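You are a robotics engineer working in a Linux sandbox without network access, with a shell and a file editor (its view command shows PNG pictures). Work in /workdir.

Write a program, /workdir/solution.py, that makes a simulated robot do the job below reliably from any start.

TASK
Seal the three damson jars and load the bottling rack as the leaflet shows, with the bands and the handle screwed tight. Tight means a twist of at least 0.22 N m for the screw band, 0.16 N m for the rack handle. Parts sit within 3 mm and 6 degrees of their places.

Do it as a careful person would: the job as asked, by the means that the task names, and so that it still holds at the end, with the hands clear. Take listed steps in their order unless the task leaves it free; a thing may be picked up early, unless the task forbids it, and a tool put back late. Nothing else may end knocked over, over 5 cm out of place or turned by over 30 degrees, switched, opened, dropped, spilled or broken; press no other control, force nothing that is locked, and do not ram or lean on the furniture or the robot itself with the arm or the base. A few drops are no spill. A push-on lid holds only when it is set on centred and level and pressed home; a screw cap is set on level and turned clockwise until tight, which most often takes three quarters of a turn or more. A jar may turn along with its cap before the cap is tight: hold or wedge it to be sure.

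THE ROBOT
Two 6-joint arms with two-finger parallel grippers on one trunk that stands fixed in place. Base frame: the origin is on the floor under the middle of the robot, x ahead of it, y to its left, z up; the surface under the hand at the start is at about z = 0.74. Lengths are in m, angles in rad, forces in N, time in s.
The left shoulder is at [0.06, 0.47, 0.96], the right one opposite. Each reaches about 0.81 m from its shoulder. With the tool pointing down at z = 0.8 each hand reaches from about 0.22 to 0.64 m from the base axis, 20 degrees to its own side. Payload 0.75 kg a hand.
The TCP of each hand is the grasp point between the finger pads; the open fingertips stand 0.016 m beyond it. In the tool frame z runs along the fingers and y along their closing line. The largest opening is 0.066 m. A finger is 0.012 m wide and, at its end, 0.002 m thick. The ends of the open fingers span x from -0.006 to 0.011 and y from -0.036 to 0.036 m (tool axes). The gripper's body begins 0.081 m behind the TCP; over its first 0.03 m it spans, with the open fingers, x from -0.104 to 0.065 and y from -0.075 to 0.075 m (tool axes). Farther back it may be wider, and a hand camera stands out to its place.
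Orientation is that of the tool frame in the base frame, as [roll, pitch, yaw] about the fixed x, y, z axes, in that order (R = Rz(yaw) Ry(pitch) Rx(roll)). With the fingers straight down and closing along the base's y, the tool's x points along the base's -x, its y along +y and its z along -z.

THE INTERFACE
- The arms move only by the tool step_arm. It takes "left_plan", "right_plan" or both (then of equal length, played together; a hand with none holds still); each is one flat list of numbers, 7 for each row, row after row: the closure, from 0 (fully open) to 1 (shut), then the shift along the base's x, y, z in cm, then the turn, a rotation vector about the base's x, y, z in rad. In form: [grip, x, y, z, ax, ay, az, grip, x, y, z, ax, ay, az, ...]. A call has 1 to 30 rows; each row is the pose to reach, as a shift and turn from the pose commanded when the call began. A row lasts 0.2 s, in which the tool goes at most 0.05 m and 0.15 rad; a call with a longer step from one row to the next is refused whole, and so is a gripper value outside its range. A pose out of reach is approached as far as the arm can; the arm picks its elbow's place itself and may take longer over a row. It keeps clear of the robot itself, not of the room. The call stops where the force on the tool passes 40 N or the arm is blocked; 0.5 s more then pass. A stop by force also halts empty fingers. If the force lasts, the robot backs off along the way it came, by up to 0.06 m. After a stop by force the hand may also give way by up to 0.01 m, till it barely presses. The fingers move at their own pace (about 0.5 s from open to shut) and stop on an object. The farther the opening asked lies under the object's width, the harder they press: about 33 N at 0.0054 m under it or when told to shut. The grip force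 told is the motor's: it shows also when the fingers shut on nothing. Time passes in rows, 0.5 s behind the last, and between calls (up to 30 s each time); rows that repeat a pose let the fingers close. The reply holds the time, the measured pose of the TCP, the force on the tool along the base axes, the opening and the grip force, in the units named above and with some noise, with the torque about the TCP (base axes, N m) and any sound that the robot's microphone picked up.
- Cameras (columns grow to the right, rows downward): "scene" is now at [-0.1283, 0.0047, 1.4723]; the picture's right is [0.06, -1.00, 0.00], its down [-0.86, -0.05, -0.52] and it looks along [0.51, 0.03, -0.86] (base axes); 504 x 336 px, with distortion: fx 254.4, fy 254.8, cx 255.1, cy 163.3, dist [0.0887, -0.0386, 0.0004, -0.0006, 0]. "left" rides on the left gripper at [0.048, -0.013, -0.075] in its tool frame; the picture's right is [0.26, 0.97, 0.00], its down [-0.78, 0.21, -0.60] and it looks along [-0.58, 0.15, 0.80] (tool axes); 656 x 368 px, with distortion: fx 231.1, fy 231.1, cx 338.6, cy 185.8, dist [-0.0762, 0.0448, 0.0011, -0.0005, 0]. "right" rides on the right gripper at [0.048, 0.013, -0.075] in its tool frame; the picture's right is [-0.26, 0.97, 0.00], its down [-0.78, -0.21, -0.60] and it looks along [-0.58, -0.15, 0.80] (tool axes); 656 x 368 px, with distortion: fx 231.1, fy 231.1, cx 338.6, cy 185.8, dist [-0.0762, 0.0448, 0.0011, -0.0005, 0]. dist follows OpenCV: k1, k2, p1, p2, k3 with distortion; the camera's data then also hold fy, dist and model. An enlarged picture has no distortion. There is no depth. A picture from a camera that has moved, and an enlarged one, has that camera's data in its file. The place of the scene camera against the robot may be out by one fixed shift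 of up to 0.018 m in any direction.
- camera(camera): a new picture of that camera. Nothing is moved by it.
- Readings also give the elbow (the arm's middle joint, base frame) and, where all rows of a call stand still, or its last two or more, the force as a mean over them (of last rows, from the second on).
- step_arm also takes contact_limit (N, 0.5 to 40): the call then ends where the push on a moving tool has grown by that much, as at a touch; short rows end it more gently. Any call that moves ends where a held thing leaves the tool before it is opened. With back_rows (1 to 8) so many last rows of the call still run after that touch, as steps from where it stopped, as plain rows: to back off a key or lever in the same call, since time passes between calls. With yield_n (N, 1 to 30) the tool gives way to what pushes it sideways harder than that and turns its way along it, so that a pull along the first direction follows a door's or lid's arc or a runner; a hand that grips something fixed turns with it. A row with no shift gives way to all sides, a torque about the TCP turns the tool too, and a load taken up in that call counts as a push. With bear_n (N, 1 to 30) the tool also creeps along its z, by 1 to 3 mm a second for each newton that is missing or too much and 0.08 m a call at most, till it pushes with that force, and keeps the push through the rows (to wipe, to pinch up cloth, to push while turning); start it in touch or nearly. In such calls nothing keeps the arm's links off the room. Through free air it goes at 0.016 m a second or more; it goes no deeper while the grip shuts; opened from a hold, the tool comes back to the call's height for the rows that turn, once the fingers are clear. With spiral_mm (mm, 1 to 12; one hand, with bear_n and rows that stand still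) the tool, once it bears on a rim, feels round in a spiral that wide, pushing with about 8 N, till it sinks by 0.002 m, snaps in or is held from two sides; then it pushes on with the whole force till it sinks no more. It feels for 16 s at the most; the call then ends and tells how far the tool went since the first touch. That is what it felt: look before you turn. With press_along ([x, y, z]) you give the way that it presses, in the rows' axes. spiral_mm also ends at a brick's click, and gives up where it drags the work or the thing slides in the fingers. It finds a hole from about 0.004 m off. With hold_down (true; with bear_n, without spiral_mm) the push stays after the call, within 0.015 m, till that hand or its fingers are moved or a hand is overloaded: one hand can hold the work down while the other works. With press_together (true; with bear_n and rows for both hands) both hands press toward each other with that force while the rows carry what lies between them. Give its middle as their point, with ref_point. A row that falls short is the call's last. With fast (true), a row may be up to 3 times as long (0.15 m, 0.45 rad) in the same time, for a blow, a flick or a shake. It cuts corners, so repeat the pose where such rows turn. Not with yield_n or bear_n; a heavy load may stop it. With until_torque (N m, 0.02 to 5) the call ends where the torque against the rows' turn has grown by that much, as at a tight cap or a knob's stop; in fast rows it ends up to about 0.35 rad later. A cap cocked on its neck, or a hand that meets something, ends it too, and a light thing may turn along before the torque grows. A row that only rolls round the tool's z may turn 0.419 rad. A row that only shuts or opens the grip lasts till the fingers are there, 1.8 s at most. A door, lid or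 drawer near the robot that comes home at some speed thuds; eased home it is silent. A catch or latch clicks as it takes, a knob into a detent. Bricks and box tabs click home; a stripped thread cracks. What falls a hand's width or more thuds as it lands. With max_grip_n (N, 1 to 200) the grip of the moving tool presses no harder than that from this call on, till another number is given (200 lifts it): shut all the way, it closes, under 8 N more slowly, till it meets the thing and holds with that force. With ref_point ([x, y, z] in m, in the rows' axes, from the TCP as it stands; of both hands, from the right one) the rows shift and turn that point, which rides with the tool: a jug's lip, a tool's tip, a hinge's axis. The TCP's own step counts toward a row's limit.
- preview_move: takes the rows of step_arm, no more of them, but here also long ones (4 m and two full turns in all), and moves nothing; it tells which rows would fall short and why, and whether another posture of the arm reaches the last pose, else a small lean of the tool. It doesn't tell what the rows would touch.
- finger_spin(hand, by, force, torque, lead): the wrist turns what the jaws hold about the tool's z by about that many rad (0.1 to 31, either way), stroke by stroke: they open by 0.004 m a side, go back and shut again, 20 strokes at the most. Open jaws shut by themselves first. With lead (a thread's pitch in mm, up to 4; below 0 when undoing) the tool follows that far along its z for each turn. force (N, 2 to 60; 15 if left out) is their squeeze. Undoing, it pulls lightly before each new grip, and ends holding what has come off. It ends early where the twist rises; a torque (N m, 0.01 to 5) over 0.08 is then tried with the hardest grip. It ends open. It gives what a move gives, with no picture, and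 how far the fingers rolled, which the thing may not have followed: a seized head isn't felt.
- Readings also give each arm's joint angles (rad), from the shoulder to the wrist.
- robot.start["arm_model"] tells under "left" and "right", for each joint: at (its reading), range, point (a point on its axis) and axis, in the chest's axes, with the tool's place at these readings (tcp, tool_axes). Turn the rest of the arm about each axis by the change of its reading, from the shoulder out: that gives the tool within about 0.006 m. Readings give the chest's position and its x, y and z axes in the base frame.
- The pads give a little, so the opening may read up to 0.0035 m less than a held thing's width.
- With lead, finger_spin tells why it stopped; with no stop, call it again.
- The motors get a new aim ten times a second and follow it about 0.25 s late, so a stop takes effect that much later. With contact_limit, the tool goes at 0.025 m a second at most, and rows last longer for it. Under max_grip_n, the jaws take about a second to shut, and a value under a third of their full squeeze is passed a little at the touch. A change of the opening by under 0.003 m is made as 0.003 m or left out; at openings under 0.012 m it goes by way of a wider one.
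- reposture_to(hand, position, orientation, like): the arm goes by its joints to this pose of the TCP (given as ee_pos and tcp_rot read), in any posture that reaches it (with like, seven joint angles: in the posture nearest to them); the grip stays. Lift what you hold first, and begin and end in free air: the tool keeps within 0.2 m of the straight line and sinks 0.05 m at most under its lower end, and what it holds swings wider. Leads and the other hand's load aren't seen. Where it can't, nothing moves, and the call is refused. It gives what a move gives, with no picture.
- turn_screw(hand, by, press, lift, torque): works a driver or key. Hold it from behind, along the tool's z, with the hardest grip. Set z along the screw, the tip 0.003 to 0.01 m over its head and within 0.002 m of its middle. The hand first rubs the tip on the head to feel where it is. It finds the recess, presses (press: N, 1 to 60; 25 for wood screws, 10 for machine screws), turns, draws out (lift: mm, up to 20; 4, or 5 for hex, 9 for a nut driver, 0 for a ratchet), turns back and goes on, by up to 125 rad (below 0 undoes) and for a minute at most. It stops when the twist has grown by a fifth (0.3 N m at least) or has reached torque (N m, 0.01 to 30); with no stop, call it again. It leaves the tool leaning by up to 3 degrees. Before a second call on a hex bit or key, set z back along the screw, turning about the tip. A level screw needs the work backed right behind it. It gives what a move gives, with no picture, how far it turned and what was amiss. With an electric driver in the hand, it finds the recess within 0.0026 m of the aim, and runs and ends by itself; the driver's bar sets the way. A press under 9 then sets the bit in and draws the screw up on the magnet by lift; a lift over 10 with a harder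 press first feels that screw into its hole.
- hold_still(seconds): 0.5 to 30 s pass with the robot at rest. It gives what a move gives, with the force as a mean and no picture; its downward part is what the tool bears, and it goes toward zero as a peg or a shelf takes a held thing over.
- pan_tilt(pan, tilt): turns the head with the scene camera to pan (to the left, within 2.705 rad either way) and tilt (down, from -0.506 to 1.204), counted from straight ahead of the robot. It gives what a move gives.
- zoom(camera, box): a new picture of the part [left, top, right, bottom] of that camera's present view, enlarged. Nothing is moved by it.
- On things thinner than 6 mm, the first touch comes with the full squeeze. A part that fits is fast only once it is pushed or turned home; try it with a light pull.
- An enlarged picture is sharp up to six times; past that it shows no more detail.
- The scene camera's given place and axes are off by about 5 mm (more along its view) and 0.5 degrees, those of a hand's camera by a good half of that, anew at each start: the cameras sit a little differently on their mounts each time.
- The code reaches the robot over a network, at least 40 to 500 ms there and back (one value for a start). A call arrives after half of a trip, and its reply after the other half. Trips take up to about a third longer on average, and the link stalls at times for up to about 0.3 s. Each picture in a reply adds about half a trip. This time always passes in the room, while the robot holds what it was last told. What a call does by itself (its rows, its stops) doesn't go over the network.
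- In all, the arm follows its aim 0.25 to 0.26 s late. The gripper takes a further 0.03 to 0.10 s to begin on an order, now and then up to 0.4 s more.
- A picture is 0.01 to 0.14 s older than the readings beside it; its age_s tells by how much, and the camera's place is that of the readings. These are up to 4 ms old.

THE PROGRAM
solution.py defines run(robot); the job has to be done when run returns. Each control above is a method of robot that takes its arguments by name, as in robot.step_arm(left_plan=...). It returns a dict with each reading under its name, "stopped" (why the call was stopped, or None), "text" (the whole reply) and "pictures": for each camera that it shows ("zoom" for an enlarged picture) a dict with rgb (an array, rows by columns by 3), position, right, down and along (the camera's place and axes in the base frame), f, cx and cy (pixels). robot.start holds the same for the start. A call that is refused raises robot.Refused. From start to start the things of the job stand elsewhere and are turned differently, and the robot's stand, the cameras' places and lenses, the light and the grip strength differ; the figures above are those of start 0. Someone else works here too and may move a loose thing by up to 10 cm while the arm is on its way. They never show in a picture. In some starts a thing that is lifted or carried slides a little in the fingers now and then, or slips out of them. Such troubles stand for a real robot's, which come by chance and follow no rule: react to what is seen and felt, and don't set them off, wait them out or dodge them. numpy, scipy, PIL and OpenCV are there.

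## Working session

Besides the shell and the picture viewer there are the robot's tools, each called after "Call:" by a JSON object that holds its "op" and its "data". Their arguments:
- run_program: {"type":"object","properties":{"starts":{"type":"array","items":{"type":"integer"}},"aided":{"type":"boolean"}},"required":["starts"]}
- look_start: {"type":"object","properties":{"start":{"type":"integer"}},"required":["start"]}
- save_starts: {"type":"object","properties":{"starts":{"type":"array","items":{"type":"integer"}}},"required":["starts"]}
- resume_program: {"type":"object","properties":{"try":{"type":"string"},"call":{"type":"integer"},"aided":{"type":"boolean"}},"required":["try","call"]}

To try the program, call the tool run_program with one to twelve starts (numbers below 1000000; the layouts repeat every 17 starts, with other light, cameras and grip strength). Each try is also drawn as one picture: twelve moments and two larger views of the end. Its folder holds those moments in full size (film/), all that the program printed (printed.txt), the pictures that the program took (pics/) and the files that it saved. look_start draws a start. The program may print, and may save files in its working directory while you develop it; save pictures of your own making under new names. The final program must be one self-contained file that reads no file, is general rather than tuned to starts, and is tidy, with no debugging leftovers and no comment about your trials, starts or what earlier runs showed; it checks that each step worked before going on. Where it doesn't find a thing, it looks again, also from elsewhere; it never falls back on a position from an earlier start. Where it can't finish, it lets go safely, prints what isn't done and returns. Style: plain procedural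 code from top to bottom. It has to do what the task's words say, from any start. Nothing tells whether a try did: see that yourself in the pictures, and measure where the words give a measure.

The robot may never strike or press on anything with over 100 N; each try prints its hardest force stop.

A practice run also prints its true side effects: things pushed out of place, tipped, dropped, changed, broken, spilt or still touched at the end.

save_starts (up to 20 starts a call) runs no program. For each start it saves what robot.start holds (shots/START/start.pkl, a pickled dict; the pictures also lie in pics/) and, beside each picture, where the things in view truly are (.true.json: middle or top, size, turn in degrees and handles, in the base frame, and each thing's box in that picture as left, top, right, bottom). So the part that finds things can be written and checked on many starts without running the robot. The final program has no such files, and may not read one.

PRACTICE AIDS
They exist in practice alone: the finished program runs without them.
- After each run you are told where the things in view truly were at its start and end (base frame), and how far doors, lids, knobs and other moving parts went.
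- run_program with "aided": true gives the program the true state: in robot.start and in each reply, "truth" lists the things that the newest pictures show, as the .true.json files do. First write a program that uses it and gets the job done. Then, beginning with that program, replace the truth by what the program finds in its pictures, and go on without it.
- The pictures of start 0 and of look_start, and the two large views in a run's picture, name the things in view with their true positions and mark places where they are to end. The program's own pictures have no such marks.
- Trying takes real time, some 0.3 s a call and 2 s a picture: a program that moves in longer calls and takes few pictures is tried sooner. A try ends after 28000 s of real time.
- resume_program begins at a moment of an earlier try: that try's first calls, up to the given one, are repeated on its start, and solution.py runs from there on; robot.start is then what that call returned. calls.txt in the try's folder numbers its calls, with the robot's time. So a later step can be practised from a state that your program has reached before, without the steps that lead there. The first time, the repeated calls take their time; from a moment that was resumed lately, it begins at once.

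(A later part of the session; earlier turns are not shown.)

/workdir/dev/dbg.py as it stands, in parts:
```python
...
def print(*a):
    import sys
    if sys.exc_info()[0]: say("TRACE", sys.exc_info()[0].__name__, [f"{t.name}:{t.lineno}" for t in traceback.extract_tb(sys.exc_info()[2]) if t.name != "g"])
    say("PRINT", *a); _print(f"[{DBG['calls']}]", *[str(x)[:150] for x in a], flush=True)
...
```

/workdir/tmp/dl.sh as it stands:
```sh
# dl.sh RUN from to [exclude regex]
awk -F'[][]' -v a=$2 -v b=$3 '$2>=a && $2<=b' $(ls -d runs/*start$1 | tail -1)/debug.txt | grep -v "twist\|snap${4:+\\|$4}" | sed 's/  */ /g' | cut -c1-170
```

```bash
cd /workdir && cat src/e_space.py | sed -n 1,161p; for d in runs/0[3-5]*; do n=$(grep -c "left the tool\|has slipped" $d/printed.txt); g=$(grep -h "Giving up" $d/printed.txt | cut -c1-70); [ "$n" != 0 -o -n "$g" ] && echo "$(basename $d) slips $n $g"; done; ls -d runs/0[3-5]* | wc -l
```

```text
# ---------------------------------------------------------------- free space

PAD = 0.0023  # the middle of the fingertips lies this far along the tool's x
TIP = 0.016
DECK = (np.array([-0.1, 0.0, 0.7]), EYE), np.array([0.272, 0.8, 0.135])
WALL = (np.array([0.4, -0.82, 1.0]), EYE), np.array([1.0, 0.2, 1.0])
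PARK = np.array([0.0, -0.28, 1.85, 0.0, 1.57, 0.0])


def finger_section(back, width, side):
    """The corners of a finger's cross-section this far (mm) behind its tip, in the tool's frame."""
    return [(x / 1e3, side * (width / 2 + y / 1e3), TIP - back / 1e3)
            for x in (-2.6 - 0.385 * back, 7.1 + 0.25 * back) for y in (0.1 * back, min(1.7 + 0.5 * back, 27))]


def hand_spheres(width):
    """Spheres (x, y, z, radius in the tool's frame) that cover the gripper, its camera and the wrist."""
    spheres = []
    for side in (-1, 1):
        for back in (0, 4, 9, 15, 22, 30, 39, 49, 60, 72):
            a, b, c, d = np.array(finger_section(back, width, side))
            spheres += [(*p, 0.0) for p in (a, b, c, d, (a + c) / 2, (b + d) / 2)]
    body = [(0, y, -85, 23) for y in (-56, -28, 0, 28, 56)] + [(52, y, -82, 17) for y in (-14, 14)]
    body += [(30, 0, -95, 22), (-50, 0, -110, 29), (-80, 0, -112, 31)] + [(0, 0, z, 38) for z in (-120, -160, -200)]
    return np.vstack([spheres, np.array(body) / 1e3])


def part_spheres(kind):
    """Points over a part's outside, as spheres of no size in its own frame."""
    rims = [r * heading(a) + z * UP for _, _, _, r, z0, z1, _ in SHAPE[kind]
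            for z in np.linspace(z0, z1, int((z1 - z0) / 0.015) + 2)
            for a in np.linspace(0, 2 * np.pi, 12 if r > 0.01 else 4, endpoint=False)]
    return np.column_stack([rims, np.zeros(len(rims))])


def carried(pose, spheres):
    return np.column_stack([pose[0] + spheres[:, :3] @ pose[1].T, spheres[:, 3]])


def gap_to_part(spheres, kind, pose):
    """The least distance from the spheres to a part; below zero they are in it."""
    P = (spheres[:, :3] - pose[0]) @ pose[1]
    x, y, r_in, r_out, z0, z1 = np.array([t[:6] for t in SHAPE[kind]]).T[:, :, None]
    r = np.hypot(P[:, 0] - x, P[:, 1] - y)
    dr, dz = np.maximum(r - r_out, np.where(r_in > 0.01, r_in - r, -1)), np.maximum(z0 - P[:, 2], P[:, 2] - z1)
    outside = np.hypot(np.maximum(dr, 0), np.maximum(dz, 0))
    return float((outside + np.minimum(np.maximum(dr, dz), 0) - spheres[:, 3]).min())


def gap_to_box(spheres, pose, half):
    d = np.abs((spheres[:, :3] - pose[0]) @ pose[1]) - half
    return float((np.linalg.norm(np.maximum(d, 0), axis=1) + np.minimum(d.max(1), 0) - spheres[:, 3]).min())


def gap_to_boxes(spheres, *names):
    return min([1.0] + [gap_to_box(spheres, *box) for name in names for box in WORLD["boxes"].get(name, ())])


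def gap(spheres, skip=(), enough=0.03):
    """The least distance, up to enough, from the spheres to the things on the table and the room around it."""
    low, high = spheres[:, :3].min(0) - 0.04 - enough, spheres[:, :3].max(0) + 0.04 + enough
    gaps = [gap_to_box(spheres, *DECK) - 0.01, gap_to_box(spheres, *WALL), gap_to_boxes(spheres, *WORLD["boxes"])]
    for part in WORLD["parts"]:
        p = part["pose"][0]
        if not part.get("hand") and not any(part is other for other in skip):
            if (p > low - SIZE[part["kind"]]).all() and (p < high + SIZE[part["kind"]]).all():
                gaps.append(gap_to_part(spheres, part["kind"], part["pose"]))
    return min(enough, min(gaps) + WORLD["grazing"])


def no_room(text):
    """The error for a step that finds no room; till a step works, the hands may graze things by a little more."""
    WORLD["grazing"] = min(0.006, WORLD["grazing"] + 0.002)
    return RuntimeError(text)


def headroom(spheres):
    return float((spheres[:, 2] - spheres[:, 3]).min()) - TABLE


def arm_spheres(hand, q, spheres):
    """Spheres over the forearm and all that the tool carries, at readings q."""
    elbow, wrist = chain(hand, q)[3][2:4]
    forearm = [(*(elbow + share * (wrist - elbow)), 0.04) for share in (0.0, 0.25, 0.5, 0.75)]
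    return np.vstack([carried(tool_pose(hand, q), spheres), forearm])


def tool_spheres(hand):
    """The gripper as it is, with the part it holds."""
    spheres, part = hand_spheres(ARM[hand]["width"]), ARM[hand]["held"]
    return spheres if part is None else np.vstack([spheres, carried(part["grip"], part_spheres(part["kind"]))])


def raised(hand, q, height):
    """Joint angles that lift the tool straight up, or where that is out of reach, by the shoulder."""
    pose = tool_pose(hand, q)
    higher = joints_for(hand, shifted(pose, height * UP))
    if higher is not None and np.abs(higher - q).max() < 0.8:
        return higher
    return q - np.array([0, height / max(0.25, norm((pose[0] - SHOULDER[hand])[:2])), 0, 0, 0, 0])


def upright(hand, q):
    """Joint angles like q at which a jar in the hand is upright."""
    part = ARM[hand]["held"]
    if part is None or part["kind"] != "jar":
        return q
    p, R = tool_pose(hand, q)
    level = joints_for(hand, (p, swing(R @ part["grip"][1][:, 2], UP) @ R))
    return level if level is not None and np.abs(level - q).max() < 1.0 else q


def joint_path(hand, stations):
    """Steps of a row's length from one set of joint angles to the next."""
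    path = []
    for a, b in zip(stations, stations[1:]):
        n = int(max(norm(forward(hand, b)[0] - forward(hand, a)[0]) / 0.03, np.abs(b - a).max() / 0.12)) + 1
        path += [upright(hand, a + (b - a) * (i + 1) / n) for i in range(n)]
    return path


def climb(hand, q, level):
    """Joint angles from q straight up, step by step, till the tool is at this level over the table."""
    way = [q]
    while tool_pose(hand, way[-1])[0][2] < TABLE + level and len(way) < 16:
        way.append(raised(hand, way[-1], 0.025))
    return way


def travel(hand, goal):
    """Take the arm to joint angles goal, over whatever stands in the way."""
    if ARM[hand]["lost"]:
        recover_command(hand)
    start, spheres, best = ARM[hand]["q"], tool_spheres(hand), (-np.inf, None)

    def room(q):
        around = arm_spheres(hand, q, spheres)
        return min(gap(around), headroom(around))

    ends = [(tool_pose(hand, q)[0], min(room(q), 0.02) - 0.002) for q in (start, goal)]
    for level in (0.0, 0.06, 0.1, 0.14, 0.18, 0.22, 0.26, 0.3, 0.34):
        up, down = climb(hand, start, level), climb(hand, goal, level)[::-1]
        path = joint_path(hand, up + up[1:][-1:] + down[:-1][:1] + down)
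        rooms = np.array([room(q) for q in path])
        needs = [min([0.02] + [need + 0.3 * norm((tool_pose(hand, q)[0] - p)[:2]) for p, need in ends]) for q in path]
        spare = (rooms - needs).min()
        if spare > best[0] and rooms.min() > min(ends[0][1], ends[1][1], 0.006) - 0.003:
            best = spare, path
        if spare >= 0:
            break
    if best[1] is None:
        raise no_room(f"no free way for the {hand} arm")
    drive(hand, best[1])


def park(hand):
    goal = upright(hand, PARK)
    if np.abs(ARM[hand]["q"] - goal).max() > 0.1:
        travel(hand, goal)
034_start85 slips 1 
035_start103 slips 0 [1617] Giving up: the jar is not where it was. Not done: band, handle,
035_start106 slips 0 [861] Giving up: the lid cannot be reached. Not done: lid, band, handl
035_start110 slips 0 [22] Giving up: the left arm has not got where it was sent. Not done: 
035_start111 slips 3 [752] Giving up: the ring is not where it was. Not done: lid, band, ha
035_start113 slips 1 
035_start117 slips 0 [976] Giving up: the band is not in the fingers as it was. Not done: b
035_start118 slips 0 [819] Giving up: the band cannot be reached. Not done: band, handle, t
036_start121 slips 0 [166] Giving up: the jar is not where it was. Not done: jar, ring, lid
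036_start133 slips 0 [1160] Giving up: no band is found. Not done: band, handle, thermomete
038_start138 slips 0 [325] Giving up: the jar cannot be reached. Not done: jar, ring, lid, 
038_start139 slips 0 [221] Giving up: the right hand has no room there. Not done: ring, lid
038_start150 slips 0 [1169] Giving up: no band is found. Not done: band, handle, thermomete
039_start167 slips 0 [960] Giving up: no ring is found. Not done: ring, lid, band, handle, 
040_start172 slips 1 
041_start194 slips 1 
041_start197 slips 1 
041_start202 slips 2 
042_start191 slips 1 
043_start204 slips 1 Giving up: no band is found. Not done: band, handle, thermometer.
043_start208 slips 1 
043_start218 slips 1 
044_start14 slips 0 [1000] Giving up: the band cannot be reached. Not done: band, handle, 
045_start3 slips 3 
046_start9 slips 0 [729] Giving up: the band cannot be reached. Not done: band, handle, t
047_start212 slips 2 
047_start213 slips 1 
047_start217 slips 0 Giving up: the thermometer cannot be reached. Not done: ring, lid, ban
049_start220 slips 2 Giving up: no band is found. Not done: band, handle, thermometer.
049_start221 slips 1 Giving up: the band is not where it was. Not done: band, handle, therm
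050_start213 slips 1 [635] Giving up: no jar is found. Not done: jar, ring, lid, band, hand
050_start220 slips 2 [2043] Giving up: no band is found. Not done: band, handle, thermomete
051_start227 slips 1 
051_start228 slips 2 Giving up: the handle cannot be reached. Not done: handle, thermometer
112
```

```bash
cd /workdir && cat tmp/tw2.py; for k in 0 1 2 3 4 5 6; do python3 tmp/tw2.py 050_start220 $k | tail -15 | cut -c1-150; done 2>&1 | head -120
```

```text
# tw2.py RUN k : the k-th band tightening in detail
import sys,re
L=open(f'/workdir/runs/{sys.argv[1]}/debug.txt').read().split('\n')
I=[i for i,l in enumerate(L) if 'WRENCH' in l][int(sys.argv[2])]
for l in L[I:]:
    if 'twist' in l: print(re.sub(r'roll lag|band:|jar:|rack:|\[\d+\] +twist','',l).replace(', ',' '))
    if 'TIGHT' in l or 'PRINT' in l: print(l); break
 0.02  2 z 846.6 w 0.0588 [403 93 835] y-141 t10 [410 91 794] y-24 t10  [350 90 757] y-90 t0
 0.10  -5 z 846.6 w 0.0588 [402 93 835] y-144 t11 [410 91 795] y-26 t11  [350 90 757] y-90 t0
 0.09  -13 z 846.1 w 0.0588 [402 93 835] y-146 t11 [410 91 795] y-27 t11  [350 90 757] y-90 t0
 0.09  -11 z 845.4 w 0.0585 [401 93 835] y-147 t11 [409 91 795] y-27 t11  [350 90 757] y-90 t0
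 -0.01  -3 z 844.8 w 0.0577 [401 93 835] y-147 t12 [409 91 795] y-27 t12  [350 90 757] y-90 t0
 0.17  -16 z 844.7 w 0.0577 [400 92 835] y-148 t12 [409 91 795] y-27 t12  [350 90 757] y-90 t0
 0.25  -18 z 844.5 w 0.0577 [400 92 835] y-150 t12 [409 91 795] y-28 t12  [350 90 757] y-90 t0
 0.23  -21 z 844.5 w 0.0577 [400 92 835] y-150 t12 [409 91 795] y-28 t12  [350 90 757] y-90 t0
 0.31  -23 z 844.4 w 0.0577 [400 91 835] y-151 t12 [409 90 795] y-29 t12  [350 90 757] y-90 t0
 0.28  -25 z 843.9 w 0.0581 [400 90 835] y-152 t13 [408 90 795] y-29 t13  [350 90 757] y-90 t0
 0.28  -16 z 844.2 w 0.0573 [399 90 835] y-152 t13 [408 90 795] y-29 t13  [350 90 757] y-90 t0
 0.25  -23 z 844.4 w 0.057 [399 90 835] y-152 t13 [408 90 795] y-29 t13  [350 90 757] y-90 t0
 0.23  -19 z 844.2 w 0.0566 [398 89 835] y-153 t13 [408 89 795] y-29 t13  [349 90 757] y-90 t0
[484] TIGHT None
 0.01  5 z 845.7 w 0.0585 [402 92 835] y59 t10 [409 91 794] y-177 t10  [349 90 757] y-90 t0
 0.06  1 z 845.6 w 0.0585 [401 92 835] y56 t11 [408 91 795] y-180 t11  [349 90 757] y-90 t0
 0.10  -2 z 845.4 w 0.0585 [400 93 835] y53 t12 [408 91 795] y177 t12  [349 90 757] y-90 t0
 0.20  -10 z 844.9 w 0.0588 [400 93 835] y51 t12 [408 91 795] y175 t12  [349 90 757] y-90 t0
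 0.18  -10 z 844.5 w 0.0585 [400 93 835] y51 t12 [408 91 795] y175 t12  [349 90 757] y-90 t0
 0.09  -6 z 842.9 w 0.0581 [400 93 835] y51 t12 [408 91 795] y175 t12  [349 90 757] y-90 t0
 0.23  -16 z 842.8 w 0.0577 [399 92 835] y51 t13 [408 91 795] y175 t13  [349 90 757] y-90 t0
 0.17  -17 z 842.5 w 0.0577 [399 92 835] y51 t13 [408 91 795] y175 t13  [349 90 757] y-90 t0
 0.30  -21 z 842.7 w 0.0577 [398 90 835] y50 t13 [407 90 795] y175 t13  [349 90 757] y-90 t0
 0.15  -8 z 842.6 w 0.0573 [398 90 835] y50 t13 [407 90 795] y175 t13  [349 90 757] y-90 t0
 0.24  -9 z 842.9 w 0.0566 [398 90 835] y51 t13 [407 90 795] y175 t13  [349 90 757] y-90 t0
 0.33  -17 z 842.6 w 0.0562 [398 89 835] y51 t13 [407 89 795] y175 t13  [349 90 757] y-90 t0
 0.31  -22 z 842.9 w 0.0559 [397 89 835] y51 t14 [407 89 796] y175 t14  [349 90 757] y-90 t0
[530] TIGHT None
 0.05  5 z 846.8 w 0.0585 [402 92 835] y-92 t10 [409 91 794] y33 t10  [349 90 757] y-90 t0
 -0.01  -1 z 845.7 w 0.0581 [402 92 835] y-93 t10 [409 91 794] y33 t10  [349 90 757] y-90 t0
 0.18  -9 z 845.7 w 0.0577 [402 92 835] y-93 t10 [409 91 794] y33 t10  [349 90 757] y-90 t0
 0.11  -3 z 845.6 w 0.0577 [401 91 835] y-96 t11 [408 90 794] y30 t11  [349 90 757] y-90 t0
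 0.04  -2 z 845.7 w 0.0577 [400 91 835] y-100 t11 [408 90 795] y26 t11  [349 90 757] y-90 t0
 -0.06  -1 z 845.4 w 0.0577 [399 92 835] y-103 t12 [407 90 795] y23 t12  [349 90 757] y-90 t0
 0.19  -14 z 845.5 w 0.0577 [398 92 835] y-106 t13 [407 90 795] y20 t13  [348 90 757] y-90 t0
 0.31  -23 z 845.4 w 0.0577 [398 92 835] y-107 t13 [407 90 795] y19 t13  [348 90 757] y-90 t0
 0.27  -16 z 845.5 w 0.0577 [398 92 835] y-107 t13 [407 90 795] y19 t13  [348 90 757] y-90 t0
 0.29  -18 z 844.4 w 0.0581 [398 91 835] y-108 t13 [407 90 795] y18 t13  [348 90 757] y-90 t0
 0.20  -12 z 844.7 w 0.0573 [397 91 836] y-107 t14 [407 90 796] y19 t14  [348 90 757] y-90 t0
 0.30  -18 z 844.9 w 0.0566 [397 90 836] y-107 t14 [406 90 796] y19 t14  [348 90 757] y-90 t0
 0.31  -21 z 845.0 w 0.0566 [396 89 836] y-107 t14 [406 89 796] y19 t14  [348 90 757] y-90 t0
[575] TIGHT None
 -0.01  6 z 846.2 w 0.0585 [400 92 835] y100 t11 [408 91 795] y-134 t11  [348 90 757] y-90 t0
 0.09  -4 z 846.2 w 0.0585 [399 92 835] y97 t11 [407 90 795] y-136 t11  [348 90 757] y-90 t0
 0.08  -10 z 845.6 w 0.0585 [400 92 835] y94 t11 [408 91 795] y-139 t11  [348 90 757] y-90 t0
 0.23  -15 z 845.6 w 0.0585 [399 93 835] y92 t12 [408 91 795] y-141 t12  [348 90 757] y-90 t0
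 0.23  -15 z 845.1 w 0.0588 [399 93 835] y91 t12 [407 91 795] y-142 t12  [348 90 757] y-90 t0
 0.01  -7 z 844.6 w 0.0585 [399 92 835] y91 t12 [407 91 795] y-142 t12  [348 90 757] y-90 t0
 0.07  -6 z 844.2 w 0.0581 [399 92 835] y91 t12 [407 90 795] y-142 t12  [348 90 757] y-90 t0
 0.21  -14 z 844.0 w 0.0577 [399 91 835] y91 t12 [407 90 795] y-142 t12  [348 90 757] y-90 t0
 0.28  -21 z 843.6 w 0.0577 [398 91 835] y91 t12 [407 90 795] y-142 t12  [348 90 757] y-90 t0
 0.32  -21 z 843.4 w 0.0577 [398 91 835] y91 t12 [407 90 795] y-142 t12  [348 90 757] y-90 t0
 0.15  -10 z 843.5 w 0.057 [398 90 835] y91 t12 [407 90 795] y-142 t12  [348 90 757] y-90 t0
 0.18  -11 z 843.7 w 0.0562 [397 90 835] y91 t12 [406 89 795] y-142 t12  [347 90 757] y-91 t0
 0.31  -12 z 843.9 w 0.0559 [396 89 835] y91 t12 [405 89 795] y-142 t12  
[621] TIGHT None
 -0.02  2 z 847.1 w 0.0585 [399 91 835] y-57 t10 [406 90 794] y69 t10  [346 90 757] y-91 t0
 0.02  1 z 846.8 w 0.0585 [398 91 835] y-61 t11 [406 89 794] y66 t11  [346 90 757] y-91 t0
 0.12  -10 z 847.0 w 0.0585 [398 91 835] y-64 t11 [406 89 795] y63 t11  [346 90 757] y-91 t0
 0.30  -16 z 847.1 w 0.0585 [397 92 835] y-66 t12 [405 90 795] y61 t12  [346 90 757] y-91 t0
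 0.27  -10 z 846.2 w 0.0585 [397 91 835] y-67 t12 [405 90 795] y60 t12  [346 90 757] y-91 t0
 0.17  -10 z 845.5 w 0.0588 [397 91 835] y-67 t12 [405 90 795] y60 t12  [346 90 757] y-91 t0
 0.10  -5 z 844.8 w 0.0581 [397 91 835] y-68 t12 [405 89 795] y60 t12  [346 90 757] y-91 t0
 0.25  -12 z 844.9 w 0.0577 [397 90 835] y-68 t12 [405 89 795] y60 t12  [346 90 757] y-91 t0
 0.29  -18 z 844.1 w 0.0577 [397 90 835] y-68 t12 [405 89 795] y60 t12  [346 90 757] y-91 t0
 0.30  -14 z 844.1 w 0.0577 [396 90 835] y-68 t12 [405 89 795] y60 t12  [346 90 757] y-91 t0
 0.08  -8 z 844.2 w 0.057 [395 90 835] y-68 t12 [404 89 795] y60 t12  [345 90 757] y-91 t0
 0.16  -8 z 844.5 w 0.0562 [395 90 835] y-68 t12 [404 89 795] y60 t12  [345 90 757] y-91 t0
 0.21  -13 z 844.2 w 0.0559 [395 89 835] y-68 t12 [404 88 795] y60 t12  [345 90 757] y-91 t0
[666] TIGHT None
 -0.04  -3 z 846.9 w 0.0585 [397 91 835] y146 t10 [405 90 794] y-88 t10  [345 90 757] y-91 t0
 0.05  0 z 846.8 w 0.0585 [396 90 835] y142 t11 [404 89 795] y-91 t11  [345 90 757] y-91 t0
 0.13  -6 z 847.0 w 0.0585 [396 92 835] y139 t12 [404 90 795] y-94 t12  [345 90 757] y-91 t0
 0.25  -11 z 846.6 w 0.0585 [396 91 835] y137 t11 [404 89 795] y-97 t11  [345 90 757] y-91 t0
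 0.21  -13 z 846.3 w 0.0585 [396 91 835] y135 t12 [404 89 795] y-98 t12  [345 90 757] y-91 t0
 0.27  -17 z 845.8 w 0.0588 [396 90 835] y135 t12 [404 89 795] y-98 t12  [345 90 757] y-91 t0
 0.07  -5 z 845.2 w 0.0581 [396 90 835] y135 t12 [404 89 795] y-98 t12  [345 90 757] y-91 t0
 0.18  -16 z 844.7 w 0.0581 [395 90 835] y135 t12 [404 89 795] y-98 t12  [345 90 757] y-91 t0
 0.24  -19 z 844.5 w 0.0577 [395 90 835] y135 t12 [404 89 795] y-98 t12  [345 90 757] y-91 t0
 0.29  -17 z 844.4 w 0.0581 [395 89 835] y135 t12 [403 89 795] y-98 t12  [344 90 757] y-91 t0
 0.10  -15 z 844.3 w 0.0573 [394 89 835] y135 t12 [403 89 795] y-98 t12  [344 90 757] y-91 t0
 0.19  -16 z 844.6 w 0.0566 [394 88 835] y135 t13 [402 88 795] y-98 t13  [344 89 757] y-91 t0
 0.24  -13 z 844.5 w 0.0562 [393 88 835] y135 t13 [402 87 795] y-98 t13  [343 89 757] y-91 t0
[711] TIGHT None
 0.03  -5 z 837.4 w 0.0577 [395 87 835] y-15 t10 [403 88 794] y111 t10  
 0.08  -9 z 837.5 w 0.0577 [394 89 835] y-19 t11 [402 88 795] y108 t11  
 0.20  -16 z 837.6 w 0.0577 [394 89 835] y-21 t12 [402 88 795] y105 t12  
 0.25  -21 z 837.6 w 0.0577 [394 89 835] y-22 t12 [402 88 795] y104 t12  
 0.06  -10 z 837.4 w 0.057 [394 88 835] y-23 t12 [402 88 795] y104 t12  
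 0.07  -10 z 837.5 w 0.0562 [393 87 835] y-23 t12 [402 87 795] y104 t12  
 0.17  -11 z 836.7 w 0.0559 [393 86 835] y-23 t12 [401 87 795] y104 t12  
 0.16  -11 z 836.7 w 0.0551 [391 84 835] y-23 t12 [400 86 795] y104 t12  
 0.14  -9 z 836.9 w 0.0544 [390 82 836] y-23 t13 [399 84 795] y104 t13  
 0.23  -14 z 837.3 w 0.0536 [389 82 836] y-23 t13 [398 83 795] y104 t13  
 0.10  -9 z 836.6 w 0.0529 [379 76 836] y-25 t13 [389 77 796] y102 t13  
 0.09  -6 z 836.7 w 0.0529 [379 76 836] y-25 t13 [388 77 796] y102 t13  
 0.14  -13 z 836.7 w 0.0525 [379 76 836] y-24 t13 [388 77 796] y103 t13  
[754] PRINT Trying again: the left arm was stopped: stopped in row 3 (left hand): the held thing left the tool; the commanded pose is now the measured
```

```bash
cd /workdir && sh tmp/dl.sh 220 1660 1712 "fit v" | tail -32; grep "twist" runs/050_start220/debug.txt | awk -F'[][]' '$2>=1680 && $2<=1712' | sed 's/  */ /g' | cut -c1-140 | tail -18; cat tmp/tw.py
```

```text
[1667] astray [ 2.1 2.6 -0.3] side -1 F 19.6
[1668] astray [ 2.9 2.2 -0.5] side -1 F 19.8
[1669] astray [ 3. 2.4 -0.5] side -1 F 19.7
[1670] astray [ 3.2 2.6 -0.6] side -1 F 20.2
[1671] astray [ 3.4 3.1 -0.4] side -1 F 20.0
[1672] astray [ 4.5 3.4 -0. ] side -1 F 20.0
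[1673] astray [5.9 4. 0. ] side -1 F 20.5
[1674] astray [7.1 4.2 0.2] side -1 F 20.5
[1675] astray [8.9 4.1 0.1] side -1 F 20.5
[1676] astray [8.3 3.7 0.2] side -1 F 19.5
[1680] TIGHT None
[1681] SITS True band [-1.4 -0.4 -6. ] tilt 0.3 band:[381, 70, 831] y107 t0 jar:[381, 70, 790] y-126 t0
[1681] STROKE left 12 330
[1681] WRENCH left 12 toward 0.97
[1690] gripped band [383, 71, 832] tilt 0 err [1.0, 0.1, 0.9] t0 width 0.0585 force 20.2 off [ 0.1 0.4 -0.1] moved [ 0.2 -0.1 0.2]
[1692] astray [ 2. 3.5 -0.7] side -1 F 19.9
[1693] astray [2.9 3.3 0. ] side -1 F 19.3
[1694] astray [3.8 3.3 0.8] side -1 F 19.2
[1695] astray [4. 3.6 0.7] side -1 F 18.9
[1696] astray [4.6 3.9 0.7] side -1 F 18.4
[1697] astray [5.2 3.7 0.8] side -1 F 18.2
[1698] astray [6.5 3.9 0.4] side -1 F 19.1
[1699] astray [7.3 4.4 0.5] side -1 F 19.0
[1700] astray [9.4 4.8 0.2] side -1 F 17.8
[1701] astray [11. 5.1 0.1] side -1 F 17.2
[1702] astray [12.4 5.2 0. ] side -1 F 17.0
[1703] astray [12.6 4. -0.4] side -1 F 16.6
[1704] astray [14.8 4.2 -0.3] side -1 F 7.7
[1706] STOPPED step_arm stopped in row 4 (left hand): the held thing left the tool; the commanded pose is now the measured one
[1706] TRACE RuntimeError ['load:2679', 'tighten:2398', 'let_go:1984', 'drive:592', 'send:564']
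[1706] PRINT DRILL 8 the left arm was stopped: stopped in row 4 (left hand): the held thing left the tool; the commanded pose is now the measured one
[1708] SURVEY True
[1692] twist -0.04 roll lag 8 z 846.0 w 0.0585 band:[370, 73, 835] y108 t10 jar:[377, 72, 794] y-124 t10 rack:[317, 81, 757] y-99 t0
[1693] twist 0.05 roll lag -3 z 845.0 w 0.0585 band:[369, 73, 835] y107 t11 jar:[376, 72, 795] y-125 t11 rack:[317, 81, 757] y-99 t0
[1694] twist 0.04 roll lag 7 z 844.0 w 0.0581 band:[368, 73, 835] y106 t11 jar:[376, 72, 795] y-126 t11 rack:[317, 81, 757] y-99 t0
[1695] twist 0.11 roll lag -6 z 844.1 w 0.0577 band:[368, 73, 835] y104 t11 jar:[376, 71, 795] y-128 t11 rack:[317, 81, 757] y-99 t0
[1696] twist 0.26 roll lag -18 z 843.9 w 0.0577 band:[368, 72, 835] y103 t11 jar:[376, 71, 795] y-129 t11 rack:[317, 81, 757] y-99 t0
[1697] twist 0.34 roll lag -22 z 843.6 w 0.0577 band:[368, 72, 835] y103 t11 jar:[376, 71, 795] y-129 t11 rack:[317, 81, 757] y-99 t0
[1698] twist 0.26 roll lag -18 z 843.7 w 0.0581 band:[367, 72, 835] y102 t11 jar:[375, 71, 795] y-130 t11 rack:[317, 81, 757] y-99 t0
[1699] twist 0.29 roll lag -20 z 843.5 w 0.0581 band:[367, 71, 835] y102 t11 jar:[375, 70, 795] y-130 t11 rack:[317, 81, 757] y-99 t0
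[1700] twist 0.09 roll lag -7 z 843.6 w 0.0577 band:[367, 71, 835] y101 t12 jar:[375, 70, 795] y-130 t12 rack:[316, 81, 757] y-99 t0
[1701] twist 0.25 roll lag -15 z 843.6 w 0.0573 band:[366, 70, 835] y101 t12 jar:[375, 70, 795] y-131 t12 rack:[316, 81, 757] y-99 t0
[1702] twist 0.31 roll lag -22 z 843.5 w 0.057 band:[366, 70, 835] y101 t12 jar:[374, 70, 795] y-131 t12 rack:[316, 81, 757] y-99 t0
[1703] twist 0.28 roll lag -21 z 843.7 w 0.057 band:[364, 69, 835] y100 t12 jar:[373, 69, 795] y-131 t12 rack:[315, 80, 757] y-100 t0
[1704] twist 0.13 roll lag -8 z 843.6 w 0.0544 band:[364, 68, 835] y100 t12 jar:[372, 68, 795] y-132 t12 
# tw.py GLOB : twist sequences of band tightenings
import sys,glob,re
for f in sorted(sum([glob.glob(f'/workdir/runs/{g}/debug.txt') for g in sys.argv[1:]],[])):
    L=open(f).read().split('\n'); i=0
    while i<len(L):
        if 'WRENCH' in L[i]:
            j=i+1; T=[]; g=''
            while j<len(L) and 'TIGHT' not in L[j] and 'PRINT' not in L[j]:
                if 'gripped' in L[j]: g=L[j]
                m=re.search(r'twist (\S+) roll lag (\S+) z (\S+) w (\S+)',L[j])
                if m: T.append([float(x) for x in m.groups()])
                j+=1
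            if 'gripped band' in g:
                F=re.search(r'force (\S+)',g).group(1); w=L[i].split()
                print(f.split('/')[-2].replace('_start','_'),w[2][0],w[3],w[5],'F',F,'|',' '.join(str(round(100*t[0])) for t in T),'' if j<len(L) and 'TIGHT' in L[j] and 'None' not in L[j] else 'XX')
            i=j
        i+=1
```

```bash
cd /workdir && cat > tmp/tw6.py <<'E'
# tw6.py GLOB : per band try: side, twists and astray x
import sys,glob,re,numpy as np
for f in sorted(glob.glob(f'/workdir/runs/{sys.argv[1]}/debug.txt')):
    L=open(f).read().split('\n'); T=None
    for l in L:
        if 'WRENCH' in l: T=[]; lean=l.split()[3]
        if 'LOOSEN' in l: T=None
        if T is None: continue
        m=re.search(r'twist (\S+) roll lag (\S+) z (\S+) w (\S+)',l)
        if m: tw=float(m.group(1)); w=float(m.group(4))
        m=re.search(r'astray \[ *(\S+) +(\S+) +(\S+) *\] side (\S+)',l)
        if m: T.append((tw,float(m.group(1)),w,int(m.group(4))))
        if 'TIGHT' in l or 'PRINT' in l:
            if T: print(f.split('/')[-2][-3:],lean,T[0][3],'x0 %.1f'%T[0][1],' '.join('%d/%.0f'%(round(100*t[0]),t[1]-T[0][1]) for t in T),'dw %.1f'%(1e3*(T[0][2]-T[-1][2])))
            T=None
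E
python3 tmp/tw6.py '050*'
```

```text
204 0 -1 x0 0.7 2/0 4/0 8/0 8/0 28/1 42/1 dw 0.0
204 0 1 x0 2.3 1/0 11/0 30/-0 48/0 dw 0.0
204 12 -1 x0 -0.9 -8/0 16/-0 25/0 7/2 9/2 12/2 38/3 46/3 dw 0.0
204 12 1 x0 2.5 5/0 7/0 8/1 17/1 7/0 28/0 47/0 dw 0.0
204 12 -1 x0 -1.3 -1/0 0/-0 1/-0 -1/-1 13/-1 23/-0 24/-0 17/0 35/0 41/-0 dw 0.7
204 12 1 x0 3.1 4/0 6/0 3/0 12/1 13/-0 22/-0 38/-1 22/-1 4/-0 31/0 52/-0 dw 0.7
204 12 -1 x0 1.5 -5/0 -7/1 8/0 4/0 10/0 12/0 25/0 27/1 23/1 25/2 50/2 dw 0.9
204 12 1 x0 3.2 -4/0 12/0 11/0 10/0 29/-0 47/0 dw -0.2
204 12 1 x0 1.8 -4/0 1/1 3/1 7/1 15/2 9/2 26/2 36/2 52/0 dw -0.3
204 12 1 x0 1.4 3/0 2/0 5/1 5/1 5/1 4/0 11/0 16/-0 11/-0 38/-0 64/-0 dw 0.1
204 12 -1 x0 0.1 4/0 1/1 1/1 5/0 9/-0 12/-0 16/-0 28/-0 35/-0 44/0 dw 0.4
204 12 1 x0 2.8 8/0 19/1 18/0 37/0 55/0 dw 0.0
204 12 -1 x0 0.7 -5/0 2/2 12/2 8/3 18/3 25/2 34/2 42/2 dw 0.3
204 12 -1 x0 -0.2 -7/0 3/0 16/1 19/1 32/0 33/1 30/1 10/0 37/-0 55/-0 dw 0.8
204 12 -1 x0 1.9 2/0 4/-0 0/-0 12/-0 14/-0 7/1 28/2 32/3 36/3 22/4 24/6 28/6 42/7 dw 0.8
220 0 -1 x0 1.9 2/0 10/1 9/1 9/2 -1/3 17/3 25/4 23/5 31/5 28/6 28/8 25/10 23/10 dw 2.2
220 0 -1 x0 1.3 1/0 6/0 10/0 20/2 18/3 9/4 23/4 17/6 30/6 15/7 24/9 33/10 31/12 dw 2.6
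220 0 -1 x0 1.4 5/0 -1/1 18/3 11/2 4/2 -6/3 19/3 31/3 27/6 29/6 20/8 30/9 31/10 dw 1.9
220 0 -1 x0 1.9 -1/0 9/0 8/0 23/1 23/2 1/4 7/5 21/5 28/6 32/7 15/9 18/11 31/11 dw 2.6
220 0 -1 x0 1.3 -2/0 2/-0 12/0 30/1 27/2 17/3 10/5 25/6 29/6 30/8 8/10 16/12 21/12 dw 2.6
220 0 -1 x0 1.6 -4/0 5/-0 13/1 25/0 21/2 27/2 7/4 18/5 24/6 29/7 10/9 19/10 24/10 dw 2.3
220 0 -1 x0 5.2 3/0 8/1 20/2 25/2 6/3 7/4 17/5 16/6 14/5 23/6 10/-0 9/-1 14/0 dw 5.2
220 12 -1 x0 1.2 -3/0 8/0 6/1 4/1 5/2 27/2 18/4 14/4 28/5 43/6 dw 0.8
220 12 1 x0 2.9 8/0 14/0 9/0 -5/0 6/-0 11/-1 13/-1 28/-0 42/-1 dw 0.0
220 12 -1 x0 0.8 -3/0 15/-0 28/-0 16/-0 7/0 10/1 19/1 34/1 64/1 dw 0.0
220 12 -1 x0 0.4 3/0 0/0 4/-0 8/0 1/0 18/1 33/1 28/1 36/2 38/3 21/4 18/4 12/5 dw -0.4
220 12 -1 x0 0.3 -4/0 10/0 14/1 25/2 42/2 dw 0.4
220 12 1 x0 3.2 -4/0 -2/1 4/1 -6/0 2/0 2/1 5/0 5/0 19/1 31/1 56/0 dw 1.1
220 12 -1 x0 1.8 -4/0 5/-0 4/-0 11/0 14/1 29/1 32/2 30/3 35/5 20/6 19/8 23/8 19/8 dw 0.0
220 12 -1 x0 1.0 3/0 21/1 8/2 10/3 4/4 21/4 25/4 17/6 24/7 19/9 13/11 11/12 11/8 dw 1.2
220 12 -1 x0 1.2 3/0 14/0 -2/-0 -5/-0 8/-0 23/-0 40/1 dw -0.4
220 12 -1 x0 2.3 0/0 7/0 3/1 5/1 11/2 8/3 17/3 29/3 39/3 dw 1.1
220 12 1 x0 2.3 0/0 0/0 -3/-0 -1/1 8/0 8/-0 10/0 13/0 43/0 dw 0.0
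220 12 -1 x0 1.7 -4/0 8/-1 13/-1 33/-0 31/1 26/2 24/4 20/4 17/6 23/6 24/7 38/8 34/8 dw -0.4
220 12 -1 x0 1.0 2/0 17/0 26/1 16/2 15/2 8/4 23/4 30/4 16/4 -1/5 24/4 28/5 37/6 dw 0.8
220 12 -1 x0 0.8 1/0 11/0 6/0 22/1 2/3 17/3 37/4 41/4 dw 0.7
220 12 -1 x0 1.9 0/0 3/0 11/0 17/1 6/1 8/2 16/3 29/3 32/3 37/3 38/3 43/4 dw 0.3
220 12 1 x0 3.3 0/0 1/0 -1/-1 -2/-0 4/-0 7/0 8/-1 14/-1 28/-1 49/-1 dw 0.4
220 12 -1 x0 1.7 -1/0 7/-0 9/0 13/1 28/1 32/2 29/3 31/4 11/6 16/8 17/9 23/8 29/9 dw -0.4
220 12 -1 x0 0.6 -9/0 31/1 24/1 4/2 1/2 23/2 39/3 30/3 29/4 28/5 30/6 16/8 34/8 dw 0.4
220 12 -1 x0 2.0 -4/0 5/1 4/2 11/2 26/3 34/3 26/4 29/5 9/7 25/9 31/10 28/11 13/13 dw 4.1
221 0 -1 x0 0.9 3/0 7/0 18/0 36/1 dw 0.0
221 0 1 x0 2.1 3/0 10/0 14/-0 24/0 15/0 5/1 23/1 47/1 dw 0.4
221 0 -1 x0 -1.6 1/0 2/0 -1/0 11/0 18/0 29/0 33/1 28/1 26/2 19/3 17/3 37/3 dw 0.8
221 0 -1 x0 -0.4 2/0 1/0 5/-0 8/-1 8/-1 10/-0 10/0 9/1 24/2 33/2 35/3 dw 0.4
221 0 -1 x0 -1.9 -2/0 0/0 2/0 1/0 8/-0 12/0 35/1 52/1 dw 0.0
221 0 1 x0 -0.3 5/0 3/0 4/0 3/0 4/0 6/-0 8/-0 20/-0 31/-1 47/-2 dw 0.0
221 0 -1 x0 -0.2 -2/0 -1/0 3/0 5/0 5/0 10/0 17/0 19/1 16/2 11/2 28/2 43/1 dw 0.8
221 0 -1 x0 -3.5 -6/0 14/-0 24/0 22/1 29/2 17/2 10/1 35/1 51/2 dw 0.8
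221 0 1 x0 -0.8 6/0 14/1 9/0 19/-1 30/-0 47/-1 dw 0.0
221 0 -1 x0 0.4 -2/0 3/-0 -3/-0 3/-0 3/0 2/0 6/-0 12/-0 23/-0 32/-0 52/-0 dw 0.0
221 0 -1 x0 -3.1 -7/0 8/0 9/0 29/2 30/3 20/2 14/2 36/2 dw 0.8
221 0 1 x0 -0.8 3/0 5/0 6/-0 7/-0 11/0 8/0 17/-0 28/-0 55/-1 dw 0.0
221 0 -1 x0 0.3 0/0 4/0 -1/0 7/0 0/0 1/0 7/-1 7/-1 15/-0 31/-0 43/0 dw 0.0
221 0 -1 x0 -1.9 -8/0 -2/0 0/0 1/0 7/0 13/1 23/2 41/2 dw 0.4
221 0 -1 x0 1.2 3/0 0/0 5/0 10/0 -1/-0 5/0 2/0 9/1 19/1 33/1 43/2 dw 0.0
```

```bash
cd /workdir && cat > tmp/tw7.py <<'E'
# tw7.py GLOB : per band try: side, the cup's inward direction against the arm's radial one, creep
import sys,glob,re,numpy as np
out=[]
for f in sorted(glob.glob(f'/workdir/runs/{sys.argv[1]}/debug.txt')):
    L=open(f).read().split('\n'); T=None
    for l in L:
        if 'WRENCH' in l: T=[]; w_=l.split(); lean=w_[3]; hand=w_[2]; tow=w_[5]; geo=None
        if 'LOOSEN' in l: T=None
        if T is None: continue
        m=re.search(r'twist (\S+) roll lag (\S+) z (\S+) w (\S+)',l)
        if m:
            tw=float(m.group(1)); g=re.search(r'jar:\[(\d+), (-?\d+).*rack:\[(\d+), (-?\d+)',l)
            if g and geo is None:
                jx,jy,rx_,ry_=map(float,g.groups()); sh=np.array([60,470 if hand=='left' else -470])
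                a=np.degrees(np.arctan2(ry_-jy,rx_-jx)-np.arctan2(jy-sh[1],jx-sh[0])); geo=(a+180)%360-180
        m=re.search(r'astray \[ *(\S+) +(\S+) +(\S+) *\] side (\S+)',l)
        if m: T.append((tw,float(m.group(1)),int(m.group(4))))
        if 'TIGHT' in l or 'PRINT' in l:
            if T and geo is not None: out.append((f.split('/')[-2][-3:],round(geo/10)*10,T[0][2],hand[0]+lean,tow,max(t[0] for t in T),round(max((t[1]-T[0][1] for t in T),key=abs))))
            T=None
import itertools
for k,g in itertools.groupby(sorted(out,key=lambda o:o[:3]),key=lambda o:o[:3]): print(k,' '.join(f'{o[3]}:{o[4]}:{o[5]:.2f}/{o[6]}' for o in g))
E
python3 tmp/tw7.py '050*'; sed -n 1,200p dev/dbg.py | grep -n "snap\|SNAP" | head; ls dev tmp | head -120 | tr '\n' ' '
```

```text
('204', -140, -1) l12:0.97:0.42/7
('204', -130, -1) l0:0.95:0.42/1
('204', -130, 1) l12:0.57:0.52/2 l12:0.70:0.55/1
('204', -10, -1) l12:0.99:0.42/3
('204', -10, 1) l12:0.98:0.47/1 l12:0.97:0.64/1
('204', 0, -1) l12:1.00:0.46/3 l12:0.96:0.50/2
('204', 110, -1) l12:0.79:0.44/1 l12:0.78:0.55/1
('204', 120, -1) l12:0.83:0.41/-1
('204', 120, 1) l0:0.99:0.48/0 l12:0.97:0.47/0
('220', -140, -1) l12:0.97:0.35/8 l12:0.98:0.40/1 l12:0.98:0.38/8 l12:0.98:0.37/6 l12:0.96:0.41/4 l12:0.97:0.32/9 l12:0.97:0.39/8 l12:0.97:0.34/13
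('220', -130, -1) l0:0.98:0.31/10 l0:0.99:0.33/12 l0:0.99:0.31/10 l0:0.99:0.32/11 l0:0.99:0.30/12 l0:1.00:0.29/10 l12:0.97:0.43/6 l12:0.98:0.25/12
('220', -10, -1) l12:1.01:0.64/1 l12:0.98:0.38/5 l12:0.97:0.42/2 l12:1.00:0.39/3 l12:0.99:0.43/4
('220', 110, 1) l12:0.97:0.49/-1
('220', 120, 1) l12:1.02:0.42/-1 l12:0.98:0.56/1 l12:0.98:0.43/1
('221', -130, -1) l0:0.94:0.36/1 l0:0.99:0.43/2
('221', -130, 1) l0:0.97:0.47/-2 l0:0.97:0.47/-1 l0:0.94:0.55/-1
('221', -10, -1) l0:0.99:0.52/0 l0:1.00:0.43/-1
('221', 0, -1) l0:0.99:0.37/3 l0:1.00:0.35/3 l0:0.98:0.43/2
('221', 110, -1) l0:0.80:0.36/3 l0:0.79:0.41/2
('221', 120, -1) l0:0.81:0.52/1 l0:0.82:0.51/2
('221', 120, 1) l0:1.00:0.47/1
54:    if "lens" in ARM.get("left", {}): snap("end")
57:def snap(name):
59:    pickle.dump((arm, {k: v for k, v in WORLD.items() if k != "robot"}, DBG["calls"]), open(f"snap_{name}.pkl", "wb")); say("snap", name)
62:    arm, world, DBG["calls"] = pickle.loads(base64.b64decode(SNAP)); ARM.update(arm); WORLD.update(world, robot=robot); WORLD.setdefault("mishaps", []); take_readings(robot.start)
112:def mark(*a, **k): DBG["snaps"] = DBG.get("snaps", 0) + 1; snap(f"{DBG['calls']}")
dev: data.py dbg.py drill.py drill2.py drill3.py drill4.py drill5.py e0.py fit0.py kin.py resume.py t1.py t10.py t11.py t2.py t3.py t4.py t5.py t6.py t7.py t8.py t9.py vis.py x.py  tmp: a.png an1.py an10.py an2.py an3.py an4.py an5.py an6.py an7.py an8.py an9.py b.png b1.py band.pkl band0.pkl c1.py c2.py c3.py c4.py cal.pkl close.pkl d1.py d2.py d3.py d4.py d5.py d6.py d7.py dims.py dl.sh dump.py e1.py e10.py e11.py e12.py e2.py e3.py e40.py e41.py e42.py e9.py ed.py f1.py f2.py f3.py fits.py g1.pkl g1.py g10.py g10l.py g11.py g12.py g2.py g3.py g4.py g5.py g6.py g7.py g8.py g9.py h1.py h2.py h3.py h4.py h5.py h6.py j1.py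 j2.pkl j2.py j3.py j4.py j5.py jar.py jars.pkl k1.py k2.py k3.py lint.py m0.png m1.png m2.png mont.py o0 o0.txt o1 o1.txt o2.txt o3.txt ob.py out_handle.pkl out_thermometer.pkl p0.png p1.png 
```

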